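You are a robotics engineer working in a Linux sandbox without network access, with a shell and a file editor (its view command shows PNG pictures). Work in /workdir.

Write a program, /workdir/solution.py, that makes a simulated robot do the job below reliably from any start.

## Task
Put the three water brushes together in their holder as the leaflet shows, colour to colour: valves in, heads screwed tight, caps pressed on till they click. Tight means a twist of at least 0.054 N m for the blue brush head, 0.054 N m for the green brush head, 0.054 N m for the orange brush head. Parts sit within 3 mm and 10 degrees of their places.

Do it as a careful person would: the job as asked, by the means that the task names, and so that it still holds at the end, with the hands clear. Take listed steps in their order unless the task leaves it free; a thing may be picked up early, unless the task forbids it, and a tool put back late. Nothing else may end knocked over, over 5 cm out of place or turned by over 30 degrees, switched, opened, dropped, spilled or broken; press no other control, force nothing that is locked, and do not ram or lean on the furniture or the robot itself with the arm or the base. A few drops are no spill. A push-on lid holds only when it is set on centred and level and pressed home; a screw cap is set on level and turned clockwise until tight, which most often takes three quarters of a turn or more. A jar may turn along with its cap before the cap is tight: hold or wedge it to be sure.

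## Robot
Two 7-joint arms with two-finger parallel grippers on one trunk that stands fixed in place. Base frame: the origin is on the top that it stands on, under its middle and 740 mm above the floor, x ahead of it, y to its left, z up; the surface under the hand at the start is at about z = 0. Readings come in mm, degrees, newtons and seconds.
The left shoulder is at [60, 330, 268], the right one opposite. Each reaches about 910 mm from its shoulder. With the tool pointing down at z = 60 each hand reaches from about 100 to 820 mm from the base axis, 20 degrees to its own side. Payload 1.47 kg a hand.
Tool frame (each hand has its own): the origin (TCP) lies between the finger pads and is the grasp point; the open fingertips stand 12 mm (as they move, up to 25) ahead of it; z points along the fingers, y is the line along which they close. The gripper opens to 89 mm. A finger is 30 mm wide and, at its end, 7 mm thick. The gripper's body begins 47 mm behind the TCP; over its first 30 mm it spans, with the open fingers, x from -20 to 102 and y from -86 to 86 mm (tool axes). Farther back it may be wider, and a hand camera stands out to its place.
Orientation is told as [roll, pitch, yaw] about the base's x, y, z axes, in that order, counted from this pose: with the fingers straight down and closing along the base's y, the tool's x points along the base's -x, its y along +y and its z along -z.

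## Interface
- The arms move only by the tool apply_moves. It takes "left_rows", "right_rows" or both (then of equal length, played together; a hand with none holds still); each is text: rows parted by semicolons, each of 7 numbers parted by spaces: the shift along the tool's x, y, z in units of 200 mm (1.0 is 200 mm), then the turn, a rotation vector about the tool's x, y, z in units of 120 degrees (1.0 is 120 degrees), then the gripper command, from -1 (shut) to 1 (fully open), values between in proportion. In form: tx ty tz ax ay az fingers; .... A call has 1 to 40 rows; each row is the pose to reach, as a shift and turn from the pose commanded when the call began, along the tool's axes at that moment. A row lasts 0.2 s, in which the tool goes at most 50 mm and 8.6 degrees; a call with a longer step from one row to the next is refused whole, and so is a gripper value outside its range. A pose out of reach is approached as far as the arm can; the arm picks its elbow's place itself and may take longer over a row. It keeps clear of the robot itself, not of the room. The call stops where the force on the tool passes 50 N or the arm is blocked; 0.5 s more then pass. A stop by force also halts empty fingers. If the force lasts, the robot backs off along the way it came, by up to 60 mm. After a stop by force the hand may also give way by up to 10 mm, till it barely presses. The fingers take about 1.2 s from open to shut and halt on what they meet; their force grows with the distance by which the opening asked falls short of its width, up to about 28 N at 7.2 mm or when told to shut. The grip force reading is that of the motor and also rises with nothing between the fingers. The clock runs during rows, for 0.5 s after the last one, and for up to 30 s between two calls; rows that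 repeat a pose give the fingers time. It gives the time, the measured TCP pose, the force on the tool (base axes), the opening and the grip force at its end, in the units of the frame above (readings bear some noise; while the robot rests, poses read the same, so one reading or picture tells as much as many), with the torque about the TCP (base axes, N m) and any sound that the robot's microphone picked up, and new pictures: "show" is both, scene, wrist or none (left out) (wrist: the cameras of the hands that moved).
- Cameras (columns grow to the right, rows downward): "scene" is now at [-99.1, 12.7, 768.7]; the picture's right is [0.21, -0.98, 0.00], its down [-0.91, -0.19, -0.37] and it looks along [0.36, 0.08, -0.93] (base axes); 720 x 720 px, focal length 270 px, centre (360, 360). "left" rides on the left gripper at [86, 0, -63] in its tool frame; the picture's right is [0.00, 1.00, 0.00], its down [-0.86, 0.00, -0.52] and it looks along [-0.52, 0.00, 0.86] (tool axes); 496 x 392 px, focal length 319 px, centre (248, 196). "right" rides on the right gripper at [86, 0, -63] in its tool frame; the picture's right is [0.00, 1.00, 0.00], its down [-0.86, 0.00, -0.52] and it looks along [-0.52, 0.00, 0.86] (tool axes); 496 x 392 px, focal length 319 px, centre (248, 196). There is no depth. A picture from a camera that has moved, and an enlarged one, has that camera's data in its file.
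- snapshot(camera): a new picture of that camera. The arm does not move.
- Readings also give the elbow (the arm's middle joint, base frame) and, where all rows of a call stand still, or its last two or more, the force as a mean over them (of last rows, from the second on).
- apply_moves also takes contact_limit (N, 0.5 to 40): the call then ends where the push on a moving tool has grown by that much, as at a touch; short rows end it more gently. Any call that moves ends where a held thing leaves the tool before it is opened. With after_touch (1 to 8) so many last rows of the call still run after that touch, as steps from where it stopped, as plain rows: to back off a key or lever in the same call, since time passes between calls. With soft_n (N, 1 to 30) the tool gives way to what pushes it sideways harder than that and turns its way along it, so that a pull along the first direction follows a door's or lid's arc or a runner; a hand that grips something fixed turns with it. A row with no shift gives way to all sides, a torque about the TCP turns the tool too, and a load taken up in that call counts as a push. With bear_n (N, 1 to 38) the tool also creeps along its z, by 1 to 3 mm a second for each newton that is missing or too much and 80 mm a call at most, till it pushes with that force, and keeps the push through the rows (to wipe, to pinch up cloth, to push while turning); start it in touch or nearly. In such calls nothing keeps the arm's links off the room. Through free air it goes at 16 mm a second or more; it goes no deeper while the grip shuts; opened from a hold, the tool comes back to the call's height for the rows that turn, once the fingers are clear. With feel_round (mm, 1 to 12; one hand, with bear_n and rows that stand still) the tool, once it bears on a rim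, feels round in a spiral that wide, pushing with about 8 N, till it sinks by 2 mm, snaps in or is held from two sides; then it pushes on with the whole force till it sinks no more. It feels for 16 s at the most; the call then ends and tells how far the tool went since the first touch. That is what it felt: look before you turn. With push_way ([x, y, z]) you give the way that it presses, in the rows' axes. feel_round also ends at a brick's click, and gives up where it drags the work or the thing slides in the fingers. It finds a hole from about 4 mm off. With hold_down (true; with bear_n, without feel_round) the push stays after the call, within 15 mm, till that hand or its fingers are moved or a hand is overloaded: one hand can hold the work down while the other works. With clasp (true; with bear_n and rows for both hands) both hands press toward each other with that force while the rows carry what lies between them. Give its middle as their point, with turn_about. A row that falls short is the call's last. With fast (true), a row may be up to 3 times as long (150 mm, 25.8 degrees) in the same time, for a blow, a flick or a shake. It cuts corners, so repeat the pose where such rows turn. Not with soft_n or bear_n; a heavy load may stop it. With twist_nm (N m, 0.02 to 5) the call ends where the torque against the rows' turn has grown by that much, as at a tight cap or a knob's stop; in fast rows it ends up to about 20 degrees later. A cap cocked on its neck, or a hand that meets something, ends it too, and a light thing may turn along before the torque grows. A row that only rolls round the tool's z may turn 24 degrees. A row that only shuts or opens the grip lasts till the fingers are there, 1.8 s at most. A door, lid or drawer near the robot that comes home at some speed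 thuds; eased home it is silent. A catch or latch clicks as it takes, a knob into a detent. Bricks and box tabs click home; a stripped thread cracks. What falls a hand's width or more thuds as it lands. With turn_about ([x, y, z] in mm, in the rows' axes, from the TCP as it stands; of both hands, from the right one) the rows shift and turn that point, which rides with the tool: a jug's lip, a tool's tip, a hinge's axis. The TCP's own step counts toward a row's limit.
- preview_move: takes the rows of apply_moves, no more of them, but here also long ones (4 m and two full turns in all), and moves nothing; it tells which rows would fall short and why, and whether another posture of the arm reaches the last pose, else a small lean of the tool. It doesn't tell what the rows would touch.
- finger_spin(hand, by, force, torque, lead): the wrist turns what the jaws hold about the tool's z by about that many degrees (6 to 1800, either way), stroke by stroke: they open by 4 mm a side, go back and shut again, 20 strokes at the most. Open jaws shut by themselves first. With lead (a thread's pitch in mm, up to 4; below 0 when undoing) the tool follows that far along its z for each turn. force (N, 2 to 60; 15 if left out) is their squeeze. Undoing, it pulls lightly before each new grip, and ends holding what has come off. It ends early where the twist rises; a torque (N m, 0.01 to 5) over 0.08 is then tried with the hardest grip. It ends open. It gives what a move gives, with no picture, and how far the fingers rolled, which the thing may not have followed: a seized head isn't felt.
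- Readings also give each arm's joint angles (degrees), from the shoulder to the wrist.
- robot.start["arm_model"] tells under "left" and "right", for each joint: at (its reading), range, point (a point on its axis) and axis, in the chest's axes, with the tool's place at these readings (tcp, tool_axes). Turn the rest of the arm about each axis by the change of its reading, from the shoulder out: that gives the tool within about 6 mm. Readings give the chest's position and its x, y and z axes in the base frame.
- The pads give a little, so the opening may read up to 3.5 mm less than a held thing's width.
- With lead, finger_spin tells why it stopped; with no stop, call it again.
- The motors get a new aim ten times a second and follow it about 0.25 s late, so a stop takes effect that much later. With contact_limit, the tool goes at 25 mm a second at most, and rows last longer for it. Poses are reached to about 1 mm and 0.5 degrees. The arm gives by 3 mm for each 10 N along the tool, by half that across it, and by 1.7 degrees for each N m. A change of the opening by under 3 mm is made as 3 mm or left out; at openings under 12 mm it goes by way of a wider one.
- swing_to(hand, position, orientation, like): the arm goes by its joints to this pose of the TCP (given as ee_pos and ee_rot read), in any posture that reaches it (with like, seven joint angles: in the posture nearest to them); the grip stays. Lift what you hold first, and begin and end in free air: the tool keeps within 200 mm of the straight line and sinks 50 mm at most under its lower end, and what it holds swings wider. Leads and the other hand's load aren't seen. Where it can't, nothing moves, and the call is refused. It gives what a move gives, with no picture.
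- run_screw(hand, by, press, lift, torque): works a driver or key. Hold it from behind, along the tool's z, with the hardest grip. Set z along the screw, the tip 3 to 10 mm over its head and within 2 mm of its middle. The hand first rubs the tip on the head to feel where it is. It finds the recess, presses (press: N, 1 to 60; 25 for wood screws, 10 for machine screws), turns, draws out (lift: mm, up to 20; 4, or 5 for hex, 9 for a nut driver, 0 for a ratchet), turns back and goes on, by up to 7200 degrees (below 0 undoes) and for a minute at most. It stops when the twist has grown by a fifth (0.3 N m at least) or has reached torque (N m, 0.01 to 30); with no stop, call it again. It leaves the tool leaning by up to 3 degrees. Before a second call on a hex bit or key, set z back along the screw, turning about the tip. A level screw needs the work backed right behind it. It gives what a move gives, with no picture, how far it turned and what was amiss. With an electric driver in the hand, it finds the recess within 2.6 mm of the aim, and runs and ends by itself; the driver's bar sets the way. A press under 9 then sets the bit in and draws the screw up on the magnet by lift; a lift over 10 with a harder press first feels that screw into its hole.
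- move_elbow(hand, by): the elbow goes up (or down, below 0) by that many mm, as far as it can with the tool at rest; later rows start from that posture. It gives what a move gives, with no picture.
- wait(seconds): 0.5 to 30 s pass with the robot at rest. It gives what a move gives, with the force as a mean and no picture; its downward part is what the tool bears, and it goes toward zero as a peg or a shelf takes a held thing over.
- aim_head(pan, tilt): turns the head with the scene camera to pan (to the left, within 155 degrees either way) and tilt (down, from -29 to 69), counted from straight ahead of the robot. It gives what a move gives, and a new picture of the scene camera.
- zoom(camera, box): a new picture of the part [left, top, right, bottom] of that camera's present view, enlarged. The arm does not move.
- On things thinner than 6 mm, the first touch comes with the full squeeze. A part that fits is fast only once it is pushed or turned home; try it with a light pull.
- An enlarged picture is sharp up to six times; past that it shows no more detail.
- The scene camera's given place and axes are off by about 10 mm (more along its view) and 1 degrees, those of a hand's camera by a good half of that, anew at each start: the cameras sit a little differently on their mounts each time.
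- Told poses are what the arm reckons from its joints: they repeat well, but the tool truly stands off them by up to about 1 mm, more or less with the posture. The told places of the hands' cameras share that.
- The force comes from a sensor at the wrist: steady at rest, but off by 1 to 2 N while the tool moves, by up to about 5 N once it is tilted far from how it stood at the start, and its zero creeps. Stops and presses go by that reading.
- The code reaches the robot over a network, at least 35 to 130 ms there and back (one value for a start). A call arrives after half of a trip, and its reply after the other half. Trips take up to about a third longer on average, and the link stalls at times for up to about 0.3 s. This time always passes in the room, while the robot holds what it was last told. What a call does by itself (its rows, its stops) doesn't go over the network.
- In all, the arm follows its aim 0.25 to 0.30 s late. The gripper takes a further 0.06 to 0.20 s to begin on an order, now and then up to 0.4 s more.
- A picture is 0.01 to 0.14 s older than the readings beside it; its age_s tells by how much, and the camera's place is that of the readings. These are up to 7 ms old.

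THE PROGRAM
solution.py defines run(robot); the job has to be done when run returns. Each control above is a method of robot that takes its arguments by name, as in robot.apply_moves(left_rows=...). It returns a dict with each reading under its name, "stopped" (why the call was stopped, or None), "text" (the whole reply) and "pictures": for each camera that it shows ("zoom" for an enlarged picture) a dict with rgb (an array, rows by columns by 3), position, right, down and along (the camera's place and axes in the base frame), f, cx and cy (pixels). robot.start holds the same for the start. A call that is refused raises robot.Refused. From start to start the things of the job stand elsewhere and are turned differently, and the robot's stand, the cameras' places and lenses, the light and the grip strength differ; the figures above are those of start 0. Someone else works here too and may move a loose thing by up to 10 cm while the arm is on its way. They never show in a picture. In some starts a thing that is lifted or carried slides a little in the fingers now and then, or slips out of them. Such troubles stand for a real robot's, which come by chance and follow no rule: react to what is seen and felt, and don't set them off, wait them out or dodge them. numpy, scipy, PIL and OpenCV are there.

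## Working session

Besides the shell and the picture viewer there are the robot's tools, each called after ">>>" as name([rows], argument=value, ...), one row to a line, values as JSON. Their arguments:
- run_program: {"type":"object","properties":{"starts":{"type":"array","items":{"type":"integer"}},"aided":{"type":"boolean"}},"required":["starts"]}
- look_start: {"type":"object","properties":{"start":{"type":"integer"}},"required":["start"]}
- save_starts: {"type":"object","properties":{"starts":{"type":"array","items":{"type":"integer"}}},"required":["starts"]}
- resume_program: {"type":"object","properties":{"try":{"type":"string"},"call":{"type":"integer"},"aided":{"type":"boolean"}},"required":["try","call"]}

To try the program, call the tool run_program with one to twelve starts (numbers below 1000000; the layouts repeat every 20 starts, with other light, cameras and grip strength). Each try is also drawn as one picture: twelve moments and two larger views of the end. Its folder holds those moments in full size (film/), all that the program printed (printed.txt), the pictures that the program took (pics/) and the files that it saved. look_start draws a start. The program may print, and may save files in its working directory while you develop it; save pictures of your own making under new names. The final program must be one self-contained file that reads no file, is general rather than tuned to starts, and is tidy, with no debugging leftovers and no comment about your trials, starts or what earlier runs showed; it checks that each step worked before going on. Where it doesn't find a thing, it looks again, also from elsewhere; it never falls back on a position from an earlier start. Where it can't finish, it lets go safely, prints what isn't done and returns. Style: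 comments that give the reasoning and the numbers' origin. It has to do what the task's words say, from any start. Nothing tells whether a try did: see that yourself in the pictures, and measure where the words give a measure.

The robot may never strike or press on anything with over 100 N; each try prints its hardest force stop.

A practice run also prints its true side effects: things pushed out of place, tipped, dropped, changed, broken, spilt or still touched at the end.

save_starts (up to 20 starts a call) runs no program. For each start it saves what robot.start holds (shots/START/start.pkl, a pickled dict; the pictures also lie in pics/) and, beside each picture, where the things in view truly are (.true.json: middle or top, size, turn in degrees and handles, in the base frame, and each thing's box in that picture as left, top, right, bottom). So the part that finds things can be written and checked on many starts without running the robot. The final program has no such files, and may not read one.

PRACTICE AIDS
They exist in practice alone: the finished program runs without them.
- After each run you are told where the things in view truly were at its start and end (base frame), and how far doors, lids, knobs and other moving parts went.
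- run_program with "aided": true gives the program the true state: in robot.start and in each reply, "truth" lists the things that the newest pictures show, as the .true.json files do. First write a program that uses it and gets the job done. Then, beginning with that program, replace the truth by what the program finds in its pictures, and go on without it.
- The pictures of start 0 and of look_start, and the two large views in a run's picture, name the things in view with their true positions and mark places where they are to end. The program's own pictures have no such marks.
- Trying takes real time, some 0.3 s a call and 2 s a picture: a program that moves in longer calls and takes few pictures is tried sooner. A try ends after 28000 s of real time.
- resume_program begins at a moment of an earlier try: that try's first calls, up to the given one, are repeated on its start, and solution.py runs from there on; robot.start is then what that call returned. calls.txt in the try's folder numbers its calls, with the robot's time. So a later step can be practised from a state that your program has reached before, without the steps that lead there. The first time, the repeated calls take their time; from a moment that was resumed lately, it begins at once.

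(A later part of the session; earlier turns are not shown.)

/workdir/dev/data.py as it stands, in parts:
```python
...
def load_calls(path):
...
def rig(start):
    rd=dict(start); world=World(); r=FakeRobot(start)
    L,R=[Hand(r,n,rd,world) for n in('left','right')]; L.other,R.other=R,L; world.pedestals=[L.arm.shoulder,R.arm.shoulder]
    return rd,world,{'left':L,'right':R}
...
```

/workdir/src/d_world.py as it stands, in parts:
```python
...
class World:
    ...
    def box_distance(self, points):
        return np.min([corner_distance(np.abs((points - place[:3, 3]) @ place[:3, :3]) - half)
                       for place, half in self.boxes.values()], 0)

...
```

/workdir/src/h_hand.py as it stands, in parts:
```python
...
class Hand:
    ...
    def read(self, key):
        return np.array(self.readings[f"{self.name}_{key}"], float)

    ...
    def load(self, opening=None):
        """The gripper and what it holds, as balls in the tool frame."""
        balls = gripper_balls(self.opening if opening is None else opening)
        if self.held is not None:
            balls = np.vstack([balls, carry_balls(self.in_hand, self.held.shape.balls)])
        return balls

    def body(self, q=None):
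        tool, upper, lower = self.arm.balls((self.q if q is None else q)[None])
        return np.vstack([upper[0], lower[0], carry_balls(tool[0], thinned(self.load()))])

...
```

```bash
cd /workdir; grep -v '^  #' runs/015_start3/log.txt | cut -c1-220
```

```text
Setback: the robot refused swing_to: it found no way there; nothing moved
* look orange barrel support=[0.54] moved=[0.45, -0.07, 1.46] turned=[0.17, -0.38, -0.11]
* stack orange barrel support=0.79 moved=[2.08, -0.92, 1.78] turned=[-0.01, -0.11, 0.03]
* in hand orange barrel support=0.78 moved=[-1.9, -0.22, -0.53] turned=[-0.12, 1.59, -0.03]
* in hand again orange barrel support=0.8 moved=[-2.3, -0.21, -0.46] turned=[-0.16, 1.51, -0.0]
* in hand orange barrel support=0.68 moved=[-0.1, 0.19, 0.15] turned=[0.11, 0.08, 0.02]
* in hand again orange barrel support=0.73 moved=[0.56, 0.14, 0.53] turned=[0.02, -0.3, 0.03]
* stack orange barrel support=0.91 moved=[-0.11, 0.13, -0.01] turned=[-0.01, -0.06, 0.0]
* peck orange barrel offset=[0.0, 0.0] height=-0.94 heard=None
* seated orange barrel height=-1.72 support=0.64 off=[0.26, -0.58] tilt=0.53
Done: orange barrel
* look green barrel support=[0.74] moved=[-0.32, 0.26, 0.17] turned=[-0.14, 1.7, -0.46]
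* stack green barrel support=0.72 moved=[-0.75, -0.22, -0.19] turned=[-0.02, -0.0, 0.12]
* in hand green barrel support=0.67 moved=[0.74, 0.95, -0.88] turned=[0.6, -0.85, 0.1]
* in hand again green barrel support=0.86 moved=[-1.04, 0.93, -0.79] turned=[0.45, -0.98, 0.11]
* in hand green barrel support=0.85 moved=[-0.22, 0.35, 0.13] turned=[0.13, 0.23, 0.07]
* stack green barrel support=0.48 moved=[-0.05, -0.01, 0.2] turned=[0.0, 0.01, -0.07]
* peck green barrel offset=[0.0, 0.0] height=0.16 heard=None
* seated green barrel height=12.06 support=0.85 off=[0.37, -1.2] tilt=0.14
Done: green barrel
* look blue barrel support=[0.96] moved=[1.93, 0.69, -0.29] turned=[0.13, -0.02, -0.0]
* stack blue barrel support=0.92 moved=[-0.79, -0.29, -0.49] turned=[-0.01, 0.02, 0.12]
* in hand blue barrel support=0.67 moved=[0.35, 1.87, -0.08] turned=[1.15, -0.36, 0.2]
* in hand again blue barrel support=0.76 moved=[-3.46, 2.08, -1.13] turned=[1.32, 5.22, 0.14]
* in hand blue barrel support=0.83 moved=[-1.1, -0.19, 0.48] turned=[-0.31, 1.08, 0.03]
* in hand again blue barrel support=0.88 moved=[-0.58, -0.2, 1.59] turned=[-0.28, 0.74, 0.01]
* stack blue barrel support=0.86 moved=[-0.03, -0.03, 0.06] turned=[0.03, 0.01, -0.04]
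* peck blue barrel offset=[0.0, 0.0] height=20.19 heard=None
* in hand blue barrel support=0.83 moved=[-1.12, -0.4, -0.43] turned=[-0.33, 1.12, 0.0]
* in hand again blue barrel support=0.88 moved=[-1.5, -0.36, 0.11] turned=[-0.33, 0.69, -0.01]
* stack blue barrel support=0.86 moved=[-0.07, 0.06, 0.13] turned=[-0.04, 0.01, -0.01]
* peck blue barrel offset=[1.5, 0.0] height=32.14 heard=None
* in hand blue barrel support=0.82 moved=[0.35, -0.2, -0.88] turned=[-0.14, -0.35, -0.0]
* stack blue barrel support=0.79 moved=[0.06, 0.23, -0.1] turned=[-0.06, -0.0, 0.05]
* peck blue barrel offset=[-1.5, 0.0] height=19.47 heard=None
* seated blue barrel height=-1.07 support=0.76 off=[-0.41, 0.16] tilt=0.74
Done: blue barrel
* look valve of the orange brush support=[0.69] moved=[0.31, 2.01, 1.3] turned=[0.91, -0.58, 0.0]
* stack valve of the orange brush support=0.5 moved=[0.46, -0.28, -0.17] turned=[0.08, 0.24, -0.98]
* in hand valve of the orange brush support=0.0 moved=[0.0, 0.0, 0.0] turned=[-0.0, 0.0, -0.0]
* in hand again valve of the orange brush support=0.0 moved=[0.0, 0.0, 0.0] turned=[-0.0, 0.0, -0.0]
Setback: the valve of the orange brush is not seen well in the fingers
* in hand valve of the orange brush support=0.0 moved=[-0.0, 0.0, 0.0] turned=[-0.0, -0.0, 0.0]
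* in hand again valve of the orange brush support=0.0 moved=[-0.0, 0.0, 0.0] turned=[-0.0, -0.0, 0.0]
* look valve of the orange brush support=[0.68] moved=[-1.33, 1.36, 0.41] turned=[0.61, 1.9, 0.0]
* stack valve of the orange brush support=0.54 moved=[1.08, -1.01, -0.04] turned=[-0.32, 0.91, 4.14]
* in hand valve of the orange brush support=0.66 moved=[-0.58, -0.18, -0.19] turned=[-0.08, 1.85, -0.0]
* in hand again valve of the orange brush support=0.74 moved=[-2.73, -0.07, -0.54] turned=[0.0, 8.99, -0.0]
* in hand valve of the orange brush support=0.69 moved=[0.05, 0.05, 0.26] turned=[0.04, -0.2, -0.0]
* in hand again valve of the orange brush support=0.73 moved=[-2.12, 0.16, -0.51] turned=[0.07, 2.16, -0.0]
* stack valve of the orange brush support=0.51 moved=[-0.02, -0.04, -0.18] turned=[-0.01, 0.02, 0.45]
* peck valve of the orange brush offset=[0.0, 0.0] height=9.7 heard=None
* in hand valve of the orange brush support=0.69 moved=[-0.09, 0.27, 0.16] turned=[0.2, 0.27, 0.0]
* in hand again valve of the orange brush support=0.74 moved=[-0.74, 0.31, -0.14] turned=[0.21, 0.62, -0.0]
* stack valve of the orange brush support=0.55 moved=[0.03, -0.04, -0.23] turned=[0.01, 0.02, 0.46]
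* peck valve of the orange brush offset=[0.8, 0.0] height=9.61 heard=None
* in hand valve of the orange brush support=0.77 moved=[0.06, -0.24, -0.23] turned=[-0.13, -0.21, 0.0]
* stack valve of the orange brush support=0.62 moved=[-0.0, -0.0, -0.14] turned=[-0.02, 0.01, 0.44]
* peck valve of the orange brush offset=[-0.8, 0.0] height=9.55 heard=None
* in hand valve of the orange brush support=0.71 moved=[-0.03, 0.02, -0.12] turned=[0.0, 0.09, 0.0]
* stack valve of the orange brush support=0.61 moved=[-0.09, 0.04, -0.11] turned=[0.01, 0.03, 0.58]
* peck valve of the orange brush offset=[1.6, 0.0] height=9.63 heard=None
* in hand valve of the orange brush support=0.75 moved=[0.09, 0.13, -0.09] turned=[0.08, -0.3, 0.0]
* stack valve of the orange brush support=0.69 moved=[-0.16, 0.2, -0.06] turned=[-0.03, -0.01, 0.43]
* peck valve of the orange brush offset=[-1.6, 0.0] height=9.33 heard=None
* in hand valve of the orange brush support=0.74 moved=[-0.02, 0.14, 0.3] turned=[0.13, 0.05, 0.0]
* stack valve of the orange brush support=0.62 moved=[-0.14, 0.04, 0.02] turned=[0.02, 0.03, 0.33]
* peck valve of the orange brush offset=[0.0, 0.8] height=9.9 heard=None
* in hand valve of the orange brush support=0.71 moved=[-0.06, 0.12, -0.05] turned=[0.09, 0.2, 0.0]
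* stack valve of the orange brush support=0.6 moved=[-0.07, 0.08, -0.08] turned=[0.01, 0.01, 0.12]
* peck valve of the orange brush offset=[0.0, -0.8] height=10.11 heard=None
* in hand valve of the orange brush support=0.65 moved=[-0.15, 0.09, -0.28] turned=[0.06, 0.5, 0.0]
* in hand again valve of the orange brush support=0.68 moved=[2.95, -0.02, 0.96] turned=[0.01, -2.87, 0.0]
* stack valve of the orange brush support=0.58 moved=[0.18, -0.07, -0.22] turned=[-0.03, -0.02, 0.16]
* peck valve of the orange brush offset=[2.4, 0.0] height=11.14 heard=None
* in hand valve of the orange brush support=0.64 moved=[0.06, -0.53, 0.14] turned=[-0.21, -0.24, 0.0]
* in hand again valve of the orange brush support=0.68 moved=[0.01, -0.51, 0.01] turned=[-0.28, -2.32, -0.01]
* stack valve of the orange brush support=0.67 moved=[0.01, -0.23, 0.17] turned=[-0.01, 0.01, 0.13]
* peck valve of the orange brush offset=[-2.4, 0.0] height=2.14 heard=None
* seated valve of the orange brush height=2.43 support=0.67 off=[-0.24, -0.47] tilt=0.92
Done: valve of the orange brush
* look valve of the green brush support=[0.64] moved=[-0.24, 0.09, -0.36] turned=[-0.35, -3.11, -0.0]
* stack valve of the green brush support=0.72 moved=[-0.49, 0.7, -1.65] turned=[0.28, 0.66, -2.84]
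* in hand valve of the green brush support=0.68 moved=[-0.19, -0.18, -0.47] turned=[-0.1, 0.67, -0.0]
* in hand again valve of the green brush support=0.79 moved=[-1.89, -0.1, -0.73] turned=[-0.04, 3.38, 0.0]
* in hand valve of the green brush support=0.91 moved=[-0.18, 0.02, -0.14] turned=[-0.01, 0.61, 0.0]
* stack valve of the green brush support=0.71 moved=[-0.02, 0.14, -0.08] turned=[0.01, 0.01, -0.12]
* peck valve of the green brush offset=[0.0, 0.0] height=9.15 heard=None
* in hand valve of the green brush support=0.86 moved=[-0.05, -0.0, 0.4] turned=[-0.0, 0.14, 0.0]
* stack valve of the green brush support=0.67 moved=[0.12, 0.18, -0.11] turned=[-0.0, 0.02, -0.13]
* peck valve of the green brush offset=[0.8, 0.0] height=9.75 heard=None
* in hand valve of the green brush support=0.89 moved=[0.02, 0.23, -0.17] turned=[0.12, -0.05, 0.0]
* stack valve of the green brush support=0.62 moved=[0.09, 0.27, -0.01] turned=[-0.02, 0.04, -0.11]
* peck valve of the green brush offset=[-0.8, 0.0] height=9.4 heard=None
* in hand valve of the green brush support=0.84 moved=[-0.19, -0.31, 0.31] turned=[-0.17, 0.59, -0.0]
* stack valve of the green brush support=0.62 moved=[-0.21, -0.04, -0.02] turned=[-0.02, 0.04, -0.05]
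* peck valve of the green brush offset=[1.6, 0.0] height=9.72 heard=None
* in hand valve of the green brush support=0.78 moved=[-0.2, 0.13, 0.07] turned=[0.05, 0.66, 0.0]
* stack valve of the green brush support=0.72 moved=[-0.09, 0.07, 0.05] turned=[-0.01, 0.03, -0.11]
* peck valve of the green brush offset=[-1.6, 0.0] height=1.34 heard=None
* seated valve of the green brush height=1.58 support=0.71 off=[1.36, -0.47] tilt=1.54
Done: valve of the green brush
* look valve of the blue brush support=[0.57] moved=[1.85, 0.08, 2.36] turned=[0.3, -1.66, 0.0]
* stack valve of the blue brush support=0.66 moved=[0.25, 0.28, 0.37] turned=[-0.17, 0.43, -2.1]
* in hand valve of the blue brush support=0.69 moved=[0.22, 0.62, -0.87] turned=[0.33, -0.73, -0.01]
* in hand again valve of the blue brush support=0.82 moved=[-2.1, 0.81, -1.42] turned=[0.42, -1.91, 0.0]
* in hand valve of the blue brush support=0.79 moved=[0.14, 0.12, 0.13] turned=[0.07, -0.57, -0.01]
* stack valve of the blue brush support=0.76 moved=[0.02, 0.13, 0.13] turned=[0.06, -0.04, -0.14]
* peck valve of the blue brush offset=[0.0, 0.0] height=9.63 heard=None
* in hand valve of the blue brush support=0.78 moved=[0.04, -0.26, -0.23] turned=[-0.1, -0.22, -0.0]
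* stack valve of the blue brush support=0.79 moved=[0.03, 0.02, -0.1] turned=[0.03, -0.02, -0.12]
* peck valve of the blue brush offset=[0.8, 0.0] height=9.45 heard=None
* in hand valve of the blue brush support=0.81 moved=[0.05, -0.19, 0.27] turned=[-0.09, -0.25, -0.0]
* stack valve of the blue brush support=0.76 moved=[-0.13, -0.02, 0.15] turned=[0.02, 0.0, -0.1]
* peck valve of the blue brush offset=[-0.8, 0.0] height=0.82 heard=None
* seated valve of the blue brush height=1.31 support=0.56 off=[0.56, -0.73] tilt=0.53
Done: valve of the blue brush
* look orange head support=[0.73] moved=[-1.79, -0.47, 0.75] turned=[0.85, 1.32, -0.0]
* stack orange head support=0.71 moved=[-0.43, 0.43, -0.45] turned=[0.1, -0.41, 1.51]
* in hand orange head support=0.54 moved=[0.01, -0.01, -1.62] turned=[0.07, 0.69, -0.0]
* in hand again orange head support=0.59 moved=[0.16, -0.02, -1.91] turned=[0.12, 1.54, -0.0]
* in hand orange head support=0.44 moved=[-0.0, -0.15, 0.17] turned=[0.13, 0.03, -0.0]
* in hand again orange head support=0.48 moved=[-0.48, 0.07, 1.06] turned=[-0.06, -4.7, -0.0]
* stack orange head support=0.56 moved=[-0.16, 0.02, -0.48] turned=[0.02, -0.02, 0.1]
* peck orange head offset=[0.0, 0.0] height=6.62 heard=None
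* seated orange head height=4.67 support=0.66 off=[-0.04, 0.07] tilt=1.5
* top look orange head support=0.68 moved=[-0.61, 0.2, -0.58]
* spun rolled=1050.0 z=-3.93
* twist twist=0.11 stopped=stopped in row 23 (left hand): the torque grew by the amount asked; the commanded pose is now the measured one
Done: orange head
* look green head support=[0.77] moved=[-0.53, -0.44, -1.78] turned=[0.88, 1.08, 0.0]
* stack green head support=0.71 moved=[3.25, -0.05, 2.14] turned=[-0.82, 0.27, 0.75]
* in hand green head support=0.49 moved=[-0.01, 0.37, 0.89] turned=[-0.51, -1.14, -0.01]
* in hand again green head support=0.53 moved=[1.41, 0.39, 1.12] turned=[-0.53, -4.28, -0.03]
* in hand green head support=0.47 moved=[0.0, -0.07, -0.45] turned=[0.11, 0.67, -0.01]
* in hand again green head support=0.5 moved=[-0.11, -0.09, -0.54] turned=[0.16, 1.39, -0.01]
* stack green head support=0.58 moved=[0.15, 0.09, -0.1] turned=[0.0, -0.01, -0.45]
* peck green head offset=[0.0, 0.0] height=12.71 heard=None
* in hand green head support=0.48 moved=[0.0, -0.1, 0.06] turned=[0.12, 0.29, -0.01]
* in hand again green head support=0.5 moved=[2.17, -0.08, 0.13] turned=[0.09, -4.0, -0.01]
* stack green head support=0.57 moved=[0.07, -0.36, -0.02] turned=[0.02, -0.01, -0.01]
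* peck green head offset=[1.0, 0.0] height=22.17 heard=None
* in hand green head support=0.5 moved=[0.0, 0.02, -0.27] turned=[-0.06, 0.19, -0.01]
* in hand again green head support=0.5 moved=[0.0, 0.02, -0.27] turned=[-0.06, 0.19, -0.01]
* stack green head support=0.61 moved=[0.06, -0.05, -0.08] turned=[0.04, -0.01, -0.35]
* peck green head offset=[-1.0, 0.0] height=22.31 heard=None
* in hand green head support=0.5 moved=[-0.0, -0.2, 0.48] turned=[0.19, 0.14, -0.01]
* in hand again green head support=0.5 moved=[-1.29, -0.17, 0.65] turned=[0.18, 2.04, -0.01]
* stack green head support=0.61 moved=[0.0, -0.11, 0.12] turned=[0.05, -0.0, 0.03]
* peck green head offset=[2.0, 0.0] height=13.37 heard=None
* in hand green head support=0.5 moved=[-0.0, 0.05, -0.02] turned=[-0.09, 0.16, -0.01]
* in hand again green head support=0.5 moved=[-0.0, 0.05, -0.02] turned=[-0.09, 0.16, -0.01]
* stack green head support=0.55 moved=[0.07, 0.03, -0.03] turned=[0.05, -0.01, -0.39]
* peck green head offset=[-2.0, 0.0] height=22.42 heard=None
* in hand green head support=0.49 moved=[0.0, 0.13, -0.23] turned=[-0.21, 0.2, -0.01]
* in hand again green head support=0.52 moved=[1.27, 0.13, -0.31] turned=[-0.21, -1.88, -0.01]
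* stack green head support=0.57 moved=[0.09, -0.17, 0.06] turned=[0.01, -0.01, -0.09]
* peck green head offset=[0.0, 1.0] height=22.02 heard=None
* in hand green head support=0.5 moved=[0.0, 0.14, -0.09] turned=[-0.17, 0.25, -0.01]
* in hand again green head support=0.5 moved=[-0.46, 0.13, -0.03] turned=[-0.19, 0.92, -0.0]
* stack green head support=0.66 moved=[0.04, -0.17, 0.22] turned=[0.02, -0.0, -0.2]
* peck green head offset=[0.0, -1.0] height=21.84 heard=None
* in hand green head support=0.49 moved=[-0.0, -0.22, 0.28] turned=[0.29, -0.02, -0.0]
* in hand again green head support=0.49 moved=[-0.21, -0.21, 0.33] turned=[0.29, 0.15, -0.0]
* stack green head support=0.66 moved=[0.14, 0.36, -0.04] turned=[0.02, -0.01, -0.02]
* peck green head offset=[3.0, 0.0] height=13.36 heard=None
* in hand green head support=0.48 moved=[-0.0, -0.05, -0.2] turned=[0.05, -0.16, -0.0]
* in hand again green head support=0.49 moved=[-1.21, -0.04, -0.11] turned=[0.06, 1.78, -0.0]
* stack green head support=0.59 moved=[-0.17, -0.34, 0.45] turned=[0.08, 0.0, -0.46]
* peck green head offset=[-3.0, 0.0] height=21.42 heard=None
Setback: the green head does not go in
* in hand green head support=0.56 moved=[0.01, 0.26, -0.1] turned=[-0.36, 1.09, -0.0]
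* in hand again green head support=0.59 moved=[1.13, 0.27, -0.25] turned=[-0.34, -0.31, -0.01]
* look green head support=[0.83] moved=[2.4, 1.46, 0.65] turned=[-0.82, -1.09, 0.0]
* stack green head support=0.6 moved=[1.74, -0.47, 1.52] turned=[-0.23, -1.23, 0.27]
* in hand green head support=0.37 moved=[0.03, -0.08, 0.59] turned=[0.15, -0.46, 0.0]
* in hand again green head support=0.52 moved=[0.35, 0.21, 1.91] turned=[-0.27, -8.77, -0.02]
* in hand green head support=0.4 moved=[0.0, -0.07, -0.15] turned=[0.07, 0.37, -0.0]
* in hand again green head support=0.46 moved=[-2.21, -0.08, -0.13] turned=[0.11, 4.62, -0.01]
* stack green head support=0.6 moved=[-0.01, 0.11, 0.51] turned=[0.0, -0.0, -0.01]
* peck green head offset=[0.0, 0.0] height=21.48 heard=None
* in hand green head support=0.5 moved=[0.0, -0.17, 0.09] turned=[0.28, -0.23, -0.0]
* in hand again green head support=0.5 moved=[0.0, -0.17, 0.09] turned=[0.28, -0.23, -0.0]
* stack green head support=0.54 moved=[0.18, -0.04, -0.35] turned=[-0.02, -0.01, -0.07]
* peck green head offset=[1.0, 0.0] height=6.02 heard=None
Setback: the arm fell short of its aim
Setback: the fingers cannot get at the green head
Setback: the fingers cannot get at the green head
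Setback: the fingers cannot get at the green head
Setback: the fingers cannot get at the green head
Setback: the arm fell short of its aim
Setback: the arm fell short of its aim
Setback: the arm fell short of its aim
Setback: the arm fell short of its aim
Setback: the arm fell short of its aim
Setback: the arm fell short of its aim
Setback: the arm fell short of its aim
Setback: the arm fell short of its aim
Setback: the arm fell short of its aim
Setback: the arm fell short of its aim
Setback: the arm fell short of its aim
Setback: the arm fell short of its aim
Not done: green head, blue head, orange cap, green cap, blue cap
cpu 161
```

View /workdir/runs/015_start3/film.png

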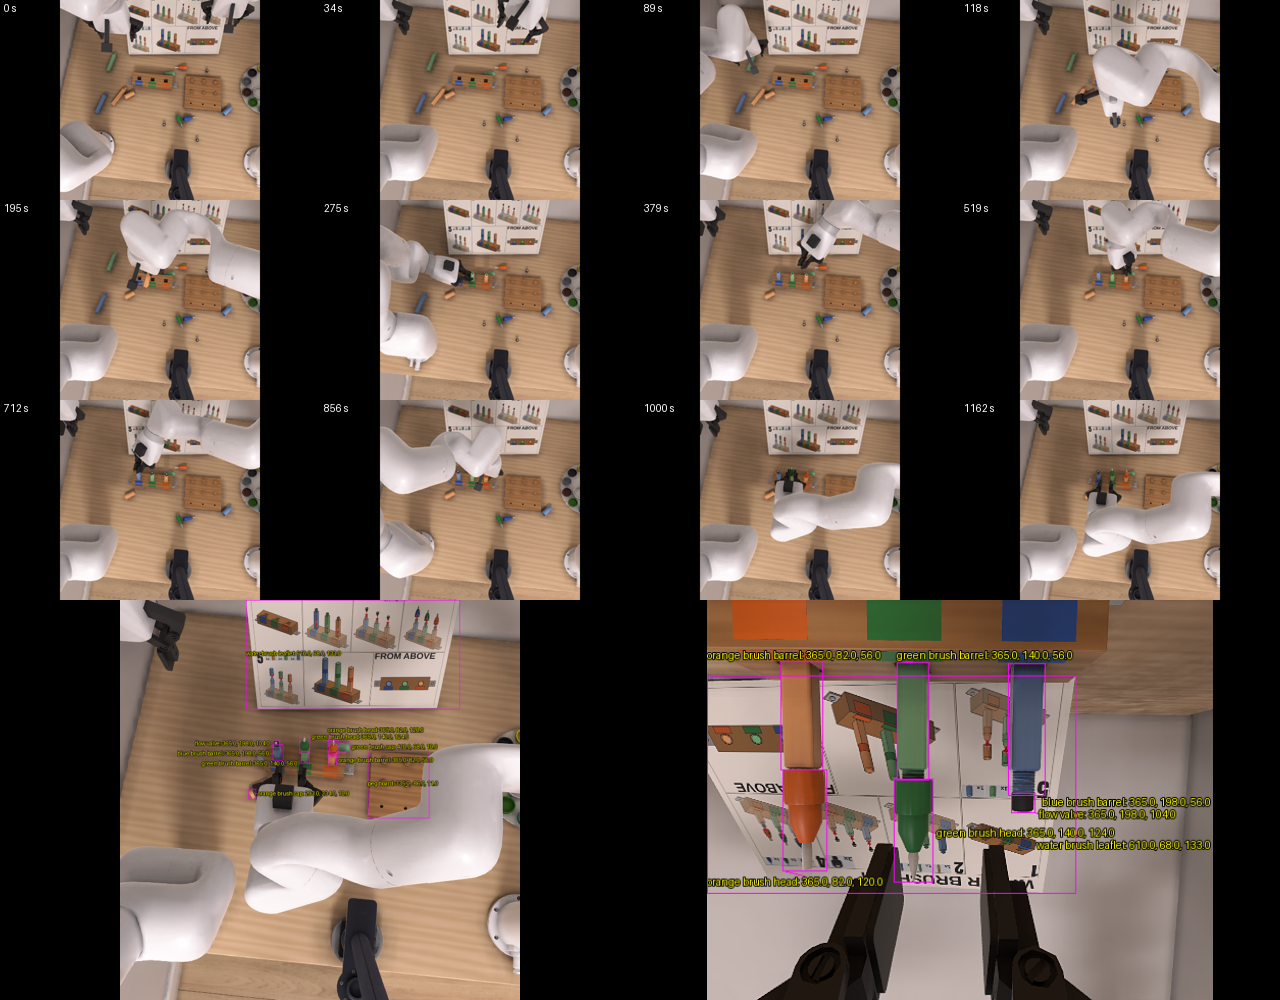

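```bash
cd /workdir; grep -n -B8 -A6 'fell short' runs/015_start3/log.txt | head -70 | cut -c1-260
```

```text
933-  #749 t1109 apply_ r [342.4, 139.8, 131.9] [0.3, -64.5, -0.5] F [-1.8, -0.1, -0.5] Tz 0.01 w 20.4 q [62, 24, 18, 120, -87, 69, -40]   
934-  #750 t1110 apply_ r [343.5, 138.9, 131.9] [0.2, -63.9, 0.1] F [-1.8, 0.4, -0.8] Tz -0.07 w 20.4 q [62, 23, 18, 121, -87, 68, -41]   
935-  #751 t1112 apply_ r [342.3, 139.8, 131.5] [0.3, -64.5, -0.5] F [-1.9, 0.8, -0.8] Tz -0.12 w 20.4 q [62, 24, 18, 120, -87, 69, -40]   
936-  #752 t1115 apply_ r [342.4, 140.3, 115.3] [0.3, -64.5, -0.5] F [-1.6, 0.3, 0.7] Tz -0.05 w 20.4 q [62, 26, 18, 120, -88, 70, -38] {'contact_limit': 4.5} stopped in row 16 (right hand): the force on the tool changed by as much as was asked; the commanded 
937-* peck green head offset=[1.0, 0.0] height=6.02 heard=None
938-  #753 t1116 apply_ r [342.5, 139.1, 115.1] [0.3, -64.5, -0.6] F [-1.4, 0.4, -0.1] Tz -0.05 w 30.4 q [62, 26, 18, 120, -88, 70, -38]   
939-  #754 t1118 apply_ r [292.4, 140.2, 139.3] [0.4, -64.4, -0.4] F [-1.3, 0.8, -0.3] Tz -0.1 w 30.4 q [66, 22, 22, 122, -82, 74, -40]   
940-  #755 t1119 apply_ r [292.2, 156.6, 139.2] [0.3, -64.4, -0.4] F [-2.0, 0.5, -0.2] Tz -0.07 w 30.4 q [66, 25, 22, 118, -82, 75, -41]   ['right hand out of reach, approached as far as the arm can: row 1 (row 1: the arm would meet the other arm; short by 8.0
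941:Setback: the arm fell short of its aim
942-Setback: the fingers cannot get at the green head
943-Setback: the fingers cannot get at the green head
944-Setback: the fingers cannot get at the green head
945-Setback: the fingers cannot get at the green head
946-  #756 t1137 apply_ r [292.3, 157.8, 142.1] [0.5, -64.4, -0.5] F [-1.7, 0.5, -0.5] Tz -0.08 w 30.4 q [66, 24, 22, 118, -82, 75, -41]   ['right hand out of reach, approached as far as the arm can: row 1 (row 1: the arm would meet the other arm; short by 18.
947:Setback: the arm fell short of its aim
948-  #757 t1139 apply_ r [292.2, 157.8, 142.0] [0.4, -64.4, -0.5] F [-1.8, 0.5, -0.3] Tz -0.08 w 30.4 q [66, 24, 22, 118, -82, 75, -41]   ['right hand out of reach, approached as far as the arm can: row 1 (row 1: the arm would meet the other arm; short by 20.
949:Setback: the arm fell short of its aim
950-  #758 t1141 apply_ r [292.2, 157.8, 142.0] [0.4, -64.4, -0.5] F [-1.8, 0.2, -0.5] Tz -0.04 w 30.4 q [66, 24, 22, 118, -82, 75, -41]   ['right hand out of reach, approached as far as the arm can: row 1 (row 1: the arm would meet the other arm; short by 21.
951:Setback: the arm fell short of its aim
952-  #759 t1142 apply_ r [292.2, 157.8, 142.0] [0.4, -64.4, -0.5] F [-1.7, 0.5, -0.6] Tz -0.08 w 30.4 q [66, 24, 22, 118, -82, 75, -41]   ['right hand out of reach, approached as far as the arm can: row 1 (row 1: the arm would meet the other arm; short by 21.
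953:Setback: the arm fell short of its aim
954-  #760 t1144 apply_ r [292.2, 157.8, 142.0] [0.4, -64.4, -0.5] F [-1.7, 0.4, -0.6] Tz -0.06 w 30.4 q [66, 24, 22, 118, -82, 75, -41]   ['right hand out of reach, approached as far as the arm can: row 1 (row 1: the arm would meet the other arm; short by 21.
955:Setback: the arm fell short of its aim
956-  #761 t1146 apply_ r [292.2, 157.8, 142.0] [0.4, -64.4, -0.5] F [-1.8, 0.2, -0.5] Tz -0.05 w 30.4 q [66, 24, 22, 118, -82, 75, -41]   ['right hand out of reach, approached as far as the arm can: row 1 (row 1: the arm would meet the other arm; short by 21.
957:Setback: the arm fell short of its aim
958-  #762 t1148 apply_ r [292.2, 157.8, 142.0] [0.4, -64.4, -0.5] F [-1.6, 0.2, -0.7] Tz -0.05 w 30.4 q [66, 24, 22, 118, -82, 75, -41]   ['right hand out of reach, approached as far as the arm can: row 1 (row 1: the arm would meet the other arm; short by 21.
959:Setback: the arm fell short of its aim
960-  #763 t1150 apply_ r [292.2, 157.8, 142.0] [0.4, -64.4, -0.5] F [-1.7, 0.2, -0.6] Tz -0.03 w 30.4 q [66, 24, 22, 118, -82, 75, -41]   ['right hand out of reach, approached as far as the arm can: row 1 (row 1: the arm would meet the other arm; short by 21.
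961:Setback: the arm fell short of its aim
962-  #764 t1153 apply_ r [292.2, 157.8, 142.0] [0.4, -64.4, -0.5] F [-1.7, 0.3, -0.5] Tz -0.06 w 30.4 q [66, 24, 22, 118, -82, 75, -41]   ['right hand out of reach, approached as far as the arm can: row 1 (row 1: the arm would meet the other arm; short by 21.
963:Setback: the arm fell short of its aim
964-  #765 t1156 apply_ r [292.2, 157.8, 142.0] [0.4, -64.4, -0.5] F [-1.8, 0.2, -0.7] Tz -0.04 w 30.4 q [66, 24, 22, 118, -82, 75, -41]   ['right hand out of reach, approached as far as the arm can: row 1 (row 1: the arm would meet the other arm; short by 21.
965:Setback: the arm fell short of its aim
966-  #766 t1158 apply_ r [292.2, 157.8, 142.0] [0.4, -64.4, -0.5] F [-1.5, 0.3, -0.6] Tz -0.05 w 30.4 q [66, 24, 22, 118, -82, 75, -41]   ['right hand out of reach, approached as far as the arm can: row 1 (row 1: the arm would meet the other arm; short by 21.
967:Setback: the arm fell short of its aim
968-  #767 t1161 apply_ r [292.2, 157.8, 142.0] [0.4, -64.4, -0.5] F [-1.7, 0.4, -0.6] Tz -0.08 w 30.4 q [66, 24, 22, 118, -82, 75, -41]   ['right hand out of reach, approached as far as the arm can: row 1 (row 1: the arm would meet the other arm; short by 21.
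969:Setback: the arm fell short of its aim
970-  #768 t1162 apply_ r [292.2, 157.8, 142.0] [0.4, -64.4, -0.5] F [-1.6, 0.4, -0.5] Tz -0.07 w 30.4 q [66, 24, 22, 118, -82, 75, -41]   ['right hand out of reach, approached as far as the arm can: row 1 (row 1: the arm would meet the other arm; short by 21.
971-Not done: green head, blue head, orange cap, green cap, blue cap
972-cpu 161
```

```bash
cd /workdir; export OMP_NUM_THREADS=1; sed -n 940p runs/015_start3/log.txt | cut -c100-900; grep -n 'REFUSED\|out of reach' runs/015_start3/log.txt | head -5 | cut -c1-300; head -30 runs/015_start3/log.txt | cut -c1-200
cat > /tmp/a.py <<'E'
exec(open('/workdir/dev/data.py').read())
C=load_calls('/workdir/runs/015_start3/calls.pkl')
rd,world,H=rig(C[0][2])
for i,(n,k,r) in enumerate(C):
    if isinstance(r,dict): rd.update(r)
    if i in (754,755,756):
        R,L=H['right'],H['left']; b=R.body(); 
        g=np.linalg.norm(b[:,None,:3]-L.body()[None,:,:3],axis=-1)-b[:,None,3]-L.body()[None,:,3]
        print(i,g.min(),np.unravel_index(g.argmin(),g.shape),np.degrees(L.q), (world.box_distance(b[:,:3])-b[:,3]).min(), (world.box_distance(b[:,:3])-b[:,3]).argmin())
print(b[:32]); print(rd['head pan, tilt'] if 'head pan, tilt' in rd else [k for k in rd])
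E
python /tmp/a.py
```

```text
q [66, 25, 22, 118, -82, 75, -41]   ['right hand out of reach, approached as far as the arm can: row 1 (row 1: the arm would meet the other arm; short by 8.0 mm and 0.0 degrees)']
62:  #62 swing_to REFUSED it found no way there; nothing moved
940:  #755 t1119 apply_ r [292.2, 156.6, 139.2] [0.3, -64.4, -0.4] F [-2.0, 0.5, -0.2] Tz -0.07 w 30.4 q [66, 25, 22, 118, -82, 75, -41]   ['right hand out of reach, approached as far as the arm can: row 1 (row 1: the arm would meet the other arm; short by 8.0 mm and 0.0 degrees)']
946:  #756 t1137 apply_ r [292.3, 157.8, 142.1] [0.5, -64.4, -0.5] F [-1.7, 0.5, -0.5] Tz -0.08 w 30.4 q [66, 24, 22, 118, -82, 75, -41]   ['right hand out of reach, approached as far as the arm can: row 1 (row 1: the arm would meet the other arm; short by 18.0 mm and 0.0 degrees)']
948:  #757 t1139 apply_ r [292.2, 157.8, 142.0] [0.4, -64.4, -0.5] F [-1.8, 0.5, -0.3] Tz -0.08 w 30.4 q [66, 24, 22, 118, -82, 75, -41]   ['right hand out of reach, approached as far as the arm can: row 1 (row 1: the arm would meet the other arm; short by 20.0 mm and 0.0 degrees)']
950:  #758 t1141 apply_ r [292.2, 157.8, 142.0] [0.4, -64.4, -0.5] F [-1.8, 0.2, -0.5] Tz -0.04 w 30.4 q [66, 24, 22, 118, -82, 75, -41]   ['right hand out of reach, approached as far as the arm can: row 1 (row 1: the arm would meet the other arm; short by 21.0 mm and 0.0 degrees)']
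  #1 t2 apply_ r [519.4, -94.0, 358.2] [0.0, 0.0, 0.0] F [-0.1, 0.2, -0.1] Tz -0.01 w 88.8 q [5, 9, 25, 86, -4, 86, -150]   
  #2 t6 swing_ r [310.1, -340.2, 479.9] [-0.2, -0.2, 179.8] F [0.0, -0.1, -0.2] Tz 0.0 w 88.8 q [-2, -34, 0, 105, 0, 110, -2] {'like': [-1.8, -34.5, -0.2, 105.0, -0.1, 109.5, -2.0]}  
  #3 t7 apply_ l [390.2, 250.0, 450.6] [0.0, -0.1, 0.0] F [0.2, 0.2, 0.1] Tz -0.01 w 88.8 q [39, -23, -18, 101, -7, 101, -159]   
  #4 t11 swing_ l [394.1, 271.8, 387.9] [-13.8, -7.9, 139.0] F [0.2, 0.2, -0.3] Tz 0.01 w 88.8 q [30, -25, -6, 116, -18, 93, -18] {'like': [29.9, -24.9, -6.3, 115.3, -18.1, 92.9, -18.3]}  
  #5 t14 swing_ l [394.0, 299.2, 332.9] [9.7, 30.6, -85.0] F [1.1, 0.5, -0.6] Tz 0.1 w 88.8 q [18, -27, 7, 130, -28, 84, 121] {'like': [20.7, -26.6, 5.1, 129.4, -29.3, 85.0, 122.1]}  
  #6 t15 apply_ l [394.1, 298.8, 312.1] [9.7, 31.1, -84.9] F [1.2, -0.1, -0.4] Tz 0.11 w 88.8 q [18, -26, 7, 132, -29, 82, 123]   
  #7 snapshot left
  #8 t16 apply_ l [394.0, 298.8, 332.2] [9.8, 31.0, -85.0] F [1.1, 0.7, -0.4] Tz 0.09 w 88.8 q [18, -27, 8, 130, -28, 84, 121]   
  #9 t18 swing_ l [322.0, 305.4, 347.5] [-19.9, 17.6, -130.4] F [0.8, 0.8, -0.4] Tz 0.07 w 88.8 q [27, -32, -1, 128, -22, 100, 78] {'like': [28.7, -32.1, -1.7, 127.6, -22.1, 100.3, 79.1]}  
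  #10 t19 apply_ l [322.2, 304.8, 327.2] [-19.9, 17.7, -130.3] F [0.8, 0.5, -0.2] Tz 0.08 w 88.8 q [27, -32, -1, 131, -22, 97, 80]   
  #11 snapshot left
  #12 t20 apply_ l [321.7, 305.0, 347.1] [-19.9, 17.6, -130.4] F [0.7, 0.2, -0.3] Tz 0.06 w 88.8 q [27, -32, 0, 128, -22, 100, 78]   
  #13 t22 swing_ l [386.7, 128.7, 332.9] [11.4, 30.8, -83.9] F [0.7, 0.5, -0.6] Tz 0.07 w 88.8 q [37, -7, 11, 110, -26, 95, 143] {'like': [40.3, -7.2, 8.0, 110.1, -26.0, 95.3, 142.6]}  
  #14 t23 apply_ l [386.4, 129.0, 313.2] [11.3, 30.5, -84.4] F [1.3, 0.1, -0.3] Tz 0.11 w 88.8 q [37, -7, 11, 113, -26, 92, 143]   
  #15 snapshot left
  #16 t24 apply_ l [386.1, 130.0, 333.1] [11.2, 30.4, -84.5] F [0.7, 0.3, -0.6] Tz 0.06 w 88.8 q [37, -8, 11, 110, -26, 95, 142]   
  #17 t26 swing_ l [313.3, 135.3, 346.2] [-19.0, 18.6, -130.1] F [0.7, 0.1, -0.6] Tz 0.06 w 88.8 q [45, -13, 3, 111, -14, 104, 101] {'like': [50.0, -13.1, -0.7, 111.0, -14.7, 104.2, 101.7]}  
  #18 t27 apply_ l [315.1, 135.2, 326.0] [-19.1, 18.6, -129.9] F [0.6, -0.1, 0.1] Tz 0.05 w 88.8 q [45, -13, 4, 114, -14, 101, 102]   
  #19 snapshot left
  #20 t28 apply_ l [314.6, 134.4, 346.7] [-19.0, 18.6, -129.9] F [0.9, 0.0, -0.2] Tz 0.07 w 88.8 q [45, -13, 4, 111, -14, 104, 101]   
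  #21 t31 swing_ l [310.1, 339.6, 480.4] [0.0, -0.1, 179.9] F [0.1, 0.0, 0.0] Tz 0.0 w 88.8 q [-2, -34, 0, 105, 0, 110, -2] {'like': [-1.8, -34.5, -0.2, 105.0, -0.1, 109.5, -2.1]}  
  #22 t34 swing_ r [422.1, 10.1, 339.3] [5.3, 22.7, -27.2] F [0.0, 0.4, 0.0] Tz 0.04 w 88.8 q [33, 8, -1, 91, 22, 88, -121] {'like': [34.9, 7.5, -2.6, 91.4, 22.4, 88.5, -121.4]}  
  #23 t35 apply_ r [421.5, 9.2, 318.4] [5.2, 22.7, -27.1] F [0.5, 0.0, -0.2] Tz 0.02 w 88.8 q [33, 7, -1, 95, 22, 85, -123]   
  #24 snapshot right
  #25 t36 apply_ r [421.4, 9.2, 338.7] [5.2, 22.6, -27.2] F [0.1, 0.2, -0.3] Tz 0.01 w 88.8 q [33, 7, -1, 92, 22, 88, -121]   
  #26 t40 swing_ r [300.5, 10.5, 331.2] [-10.2, 12.1, -155.6] F [-0.1, -0.4, 0.6] Tz -0.01 w 88.8 q [53, -24, 0, 128, 4, 61, 26] {'like': [54.9, -24.3, -1.4, 128.3, 2.9, 60.7, 26.9]}  
  #27 snapshot right
  #28 t42 swing_ r [358.6, -120.1, 327.3] [-5.2, 38.2, 147.2] F [0.4, -0.2, -0.1] Tz 0.0 w 88.8 q [45, -32, 9, 138, -35, 68, 96] {'like': [47.9, -32.0, 7.1, 138.4, -36.6, 69.2, 97.3]}  
  #29 t43 apply_ r [359.7, -118.7, 307.5] [-5.0, 38.3, 147.3] F [-0.2, -0.3, 0.1] Tz 0.03 w 88.8 q [45, -31, 10, 141, -36, 66, 98]   
  #30 snapshot right
754 47.35428725968751 (np.int64(27), np.int64(4)) [ -1.8 -34.4  -0.2 104.8  -0.2 109.7  -2.1] 14.291866019491273 26
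755 30.588045618550836 (np.int64(27), np.int64(4)) [ -1.8 -34.4  -0.2 104.8  -0.2 109.7  -2.1] 13.887315721788639 18
756 29.68729859655602 (np.int64(27), np.int64(4)) [ -1.8 -34.4  -0.2 104.8  -0.2 109.7  -2.1] 13.550819657709553 18
[[  60.13 -330.08    0.     66.  ]
 [  60.13 -330.08   60.     66.  ]
 [  60.13 -330.08  120.     66.  ]
 [  60.13 -330.08  180.     66.  ]
 [  96.77 -346.14  268.1    60.  ]
 [  23.5  -314.01  268.1    60.  ]
 [  99.8  -314.31  334.76   60.  ]
 [  44.85 -290.22  334.76   60.  ]
 [ 102.84 -282.49  401.42   60.  ]
 [  66.21 -266.43  401.42   60.  ]
 [ 105.88 -250.66  468.07   60.  ]
 [  87.57 -242.63  468.07   60.  ]
 [ 108.92 -218.84  534.73   58.  ]
 [ 158.29 -173.59  506.82   54.  ]
 [  59.68 -167.09  522.15   54.  ]
 [ 140.91 -117.64  485.45   54.  ]
 [  76.82 -113.41  495.41   54.  ]
 [ 123.54  -61.68  464.07   54.  ]
 [  93.96  -59.73  468.67   54.  ]
 [ 108.65  -13.72  445.75   47.  ]
 [ 108.65  -13.72  445.75   47.  ]
 [ 107.07   34.88  404.51   47.  ]
 [ 100.53   17.51  390.76   47.  ]
 [ 105.44   84.94  362.02   47.  ]
 [  92.16   49.68  334.11   47.  ]
 [ 103.87  133.54  320.78   47.  ]
 [  84.03   80.9   279.12   47.  ]
 [  64.52  157.44  250.66   44.  ]
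 [ 105.12  157.51  231.25   44.  ]
 [ 316.08  176.52  143.74    3.5 ]
 [ 309.18  176.55  129.3     3.5 ]
 [ 307.74  176.5   147.73    3.5 ]]
['stopped', 'text', 't', 'left_ee_pos', 'left_ee_rot', 'left_contact_force', 'left_torque', 'left_grip_width', 'left_grasp_force', 'left_joint angles', 'left_elbow', 'right_ee_pos', 'right_ee_rot', 'right_contact_force', 'right_torque', 'right_grip_width', 'right_grasp_force', 'right_joint angles', 'right_elbow', 'chest position', 'chest axes', 'truth', 'pictures', 'arm_model', "right joints allow a turn about the tool's z of", "left joints allow a turn about the tool's z of", 'taken', '3.44 times; it has an f, cx and cy of its own', '3.50 times; it has an f, cx and cy of its own', '3.42 times; it has an f, cx and cy of its own', '3.41 times; it has an f, cx and cy of its own', '3.32 times; it has an f, cx and cy of its own', '3.38 times; it has an f, cx and cy of its own', '5.33 times; it has an f, cx and cy of its own', '5.91 times; it has an f, cx and cy of its own', '5.98 times; it has an f, cx and cy of its own', 'left_mean force', 'right_mean force', '1.60 times; it has an f, cx and cy of its own', '3.19 times; it has an f, cx and cy of its own', '3.21 times; it has an f, cx and cy of its own', '1.20 times; it has an f, cx and cy of its own', '3.06 times; it has an f, cx and cy of its own', '1.72 times; it has an f, cx and cy of its own', '1.73 times; it has an f, cx and cy of its own', '1.75 times; it has an f, cx and cy of its own', '2.56 times; it has an f, cx and cy of its own', '2.51 times; it has an f, cx and cy of its own', '1.12 times; it has an f, cx and cy of its own', '2.57 times; it has an f, cx and cy of its own', '1.56 times; it has an f, cx and cy of its own', '1.54 times; it has an f, cx and cy of its own', '1.46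 times; it has an f, cx and cy of its own', '1.45 times; it has an f, cx and cy of its own', '3.29 times; it has an f, cx and cy of its own', '3.31 times; it has an f, cx and cy of its own', '3.09 times; it has an f, cx and cy of its own', 'stopped in row 14 (left hand)', '3.14 times; it has an f, cx and cy of its own', 'stopped in row 4 (left hand)', '3.04 times; it has an f, cx and cy of its own', '1.76 times; it has an f, cx and cy of its own', '3.10 times; it has an f, cx and cy of its own', '3.08 times; it has an f, cx and cy of its own', 'stopped in row 15 (right hand)', '5.70 times; it has an f, cx and cy of its own', '5.85 times; it has an f, cx and cy of its own', '3.53 times; it has an f, cx and cy of its own', '3.54 times; it has an f, cx and cy of its own', '3.40 times; it has an f, cx and cy of its own', '3.16 times; it has an f, cx and cy of its own', '2.44 times; it has an f, cx and cy of its own', 'stopped in row 6 (right hand)', '2.52 times; it has an f, cx and cy of its own', '2.49 times; it has an f, cx and cy of its own', 'stopped in row 7 (right hand)', '2.53 times; it has an f, cx and cy of its own', '2.47 times; it has an f, cx and cy of its own', 'stopped in row 5 (right hand)', '2.35 times; it has an f, cx and cy of its own', '3.26 times; it has an f, cx and cy of its own', '3.24 times; it has an f, cx and cy of its own', '3.76 times; it has an f, cx and cy of its own', '2.42 times; it has an f, cx and cy of its own', 'stopped in row 5 (left hand)', '2.43 times; it has an f, cx and cy of its own', 'stopped in row 6 (left hand)', '2.37 times; it has an f, cx and cy of its own', '2.36 times; it has an f, cx and cy of its own', 'stopped in row 11 (left hand)', '3.27 times; it has an f, cx and cy of its own', '3.35 times; it has an f, cx and cy of its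 own', '3.18 times; it has an f, cx and cy of its own', '2.38 times; it has an f, cx and cy of its own', '3.52 times; it has an f, cx and cy of its own', '3.56 times; it has an f, cx and cy of its own', '2.03 times; it has an f, cx and cy of its own', 'stopped in row 15 (left hand)', '2.28 times; it has an f, cx and cy of its own', '2.27 times; it has an f, cx and cy of its own', '2.13 times; it has an f, cx and cy of its own', '2.12 times; it has an f, cx and cy of its own', 'fingers rolled', 'strokes', 'stopped in row 23 (left hand)', '2.48 times; it has an f, cx and cy of its own', '3.70 times; it has an f, cx and cy of its own', 'stopped in row 12 (right hand)', '2.04 times; it has an f, cx and cy of its own', 'stopped in row 4 (right hand)', '2.00 times; it has an f, cx and cy of its own', 'stopped in row 11 (right hand)', '2.02 times; it has an f, cx and cy of its own', '2.01 times; it has an f, cx and cy of its own', '1.61 times; it has an f, cx and cy of its own', '3.91 times; it has an f, cx and cy of its own', '4.40 times; it has an f, cx and cy of its own', '3.47 times; it has an f, cx and cy of its own', '2.07 times; it has an f, cx and cy of its own', 'stopped in row 16 (right hand)', 'right hand out of reach, approached as far as the arm can']
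```

```bash
cd /workdir; export OMP_NUM_THREADS=1; ls runs/015_start3 | head; ls runs/015_start3/pics | wc -l; du -sh runs; df -h /workdir | tail -1
cat > /tmp/a.py <<'E'
import pickle,numpy as np
f=open('/workdir/runs/015_start3/calls.pkl','rb')
n=-1
while n<760:
    c=pickle.load(f); n+=1
    if c[0]=='zoom' and n>740:
        for t in c[2]['truth']: print(t)
        break
E
python /tmp/a.py | cut -c1-400
```

```text
calls.pkl
calls.txt
film
film.png
log.txt
pics
printed.txt
solution.py
268
630M	runs
/dev/vda        252G  2.1G   80G   3% /
{'name': 'blue brush barrel', 'centre': [365.0, 198.0, 56.0], 'size': [15.0, 15.0, 97.0], 'yaw': -180.0, 'tilt': 0, 'foot_top_z': [7.0, 104.0]}
{'name': 'flow valve', 'centre': [365.0, 198.0, 104.0], 'size': [12.0, 12.0, 18.0], 'yaw': 59.0, 'tilt': 0, 'foot_top_z': [95.0, 113.0]}
{'name': 'green brush barrel', 'centre': [365.0, 140.0, 56.0], 'size': [15.0, 15.0, 97.0], 'yaw': 180.0, 'tilt': 0, 'foot_top_z': [7.0, 104.0]}
{'name': 'flow valve', 'centre': [365.0, 83.0, 104.0], 'size': [12.0, 12.0, 18.0], 'yaw': 108.0, 'tilt': 0, 'foot_top_z': [95.0, 113.0]}
{'name': 'orange brush barrel', 'centre': [365.0, 82.0, 56.0], 'size': [15.0, 15.0, 97.0], 'yaw': -94.0, 'tilt': 0, 'foot_top_z': [7.0, 104.0]}
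{'name': 'flow valve', 'centre': [364.0, 140.0, 104.0], 'size': [12.0, 12.0, 18.0], 'yaw': -66.0, 'tilt': 0, 'foot_top_z': [95.0, 113.0]}
{'name': 'blue brush head', 'centre': [218.0, -37.0, 8.0], 'size': [20.0, 19.0, 55.0], 'yaw': 17.0, 'tilt': 98, 'foot_top_z': [-5.0, 22.0]}
{'name': 'blue brush cap', 'centre': [265.0, -194.0, 10.0], 'size': [21.0, 20.0, 45.0], 'yaw': 47.0, 'tilt': 90, 'foot_top_z': [-4.0, 24.0]}
{'name': 'green brush head', 'centre': [363.0, 140.0, 146.0], 'size': [20.0, 19.0, 55.0], 'yaw': 91.0, 'tilt': 5, 'foot_top_z': [117.0, 174.0]}
{'name': 'green brush cap', 'centre': [410.0, 68.0, 10.0], 'size': [21.0, 20.0, 45.0], 'yaw': 15.0, 'tilt': 90, 'foot_top_z': [0.0, 20.0]}
{'name': 'orange brush head', 'centre': [365.0, 82.0, 120.0], 'size': [20.0, 19.0, 55.0], 'yaw': -157.0, 'tilt': 0, 'foot_top_z': [92.0, 147.0]}
{'name': 'orange brush cap', 'centre': [293.0, 234.0, 10.0], 'size': [21.0, 20.0, 45.0], 'yaw': 36.0, 'tilt': 90, 'foot_top_z': [-3.0, 23.0]}
{'name': 'peg board', 'centre': [335.0, -86.0, 11.0], 'size': [160.0, 150.0, 22.0], 'yaw': -89.0, 'tilt': 0, 'foot_top_z': [0.0, 22.0]}
{'name': 'water brush leaflet', 'centre': [610.0, 68.0, 133.0], 'size': [420.0, 193.0, 265.0], 'yaw': -84.0, 'tilt': 0, 'foot_top_z': [0.0, 265.0]}
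```

```bash
cd /workdir; ls -l --time-style=full-iso solution.py runs/015_start3/{log.txt,calls.pkl,film.png,solution.py,calls.txt} | cut -c30-; ls -l --time-style=full-iso runs/015_start3/pics | sed -n '2p;100p;268p' | cut -c30-; ls -l --time-style=full-iso runs/014_start1[0-9]/log.txt | cut -c30-; tail -3 runs/015_start3/printed.txt; tail -2 runs/015_start3/calls.txt | cut -c1-200
```

```text
4357 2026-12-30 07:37:20.328018531 +0000 runs/015_start3/calls.pkl
7158 1970-01-01 00:00:00.000000000 +0000 runs/015_start3/calls.txt
8162 1970-01-01 00:00:00.000000000 +0000 runs/015_start3/film.png
6847 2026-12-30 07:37:20.328018531 +0000 runs/015_start3/log.txt
9701 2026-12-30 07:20:46.110228043 +0000 runs/015_start3/solution.py
9701 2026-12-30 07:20:28.168063986 +0000 solution.py
93 1970-01-01 00:00:00.000000000 +0000 000_left.json
98 1970-01-01 00:00:00.000000000 +0000 215_zoom.json
91 1970-01-01 00:00:00.000000000 +0000 800_zoom.json
 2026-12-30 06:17:03.424234853 +0000 runs/014_start10/log.txt
 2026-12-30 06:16:48.673079024 +0000 runs/014_start11/log.txt
 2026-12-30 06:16:49.648235472 +0000 runs/014_start12/log.txt
 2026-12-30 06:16:39.276235937 +0000 runs/014_start13/log.txt
 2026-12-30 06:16:50.576235430 +0000 runs/014_start14/log.txt
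 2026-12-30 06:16:38.666398084 +0000 runs/014_start15/log.txt
 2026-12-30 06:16:56.680235156 +0000 runs/014_start16/log.txt
 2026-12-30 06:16:40.036235903 +0000 runs/014_start17/log.txt
 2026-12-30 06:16:42.708235783 +0000 runs/014_start18/log.txt
 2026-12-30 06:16:47.700235559 +0000 runs/014_start19/log.txt
Setback: the arm fell short of its aim
Not done: green head, blue head, orange cap, green cap, blue cap
cpu 161
766 1160.9 s apply_moves
767 1161.7 s apply_moves
```

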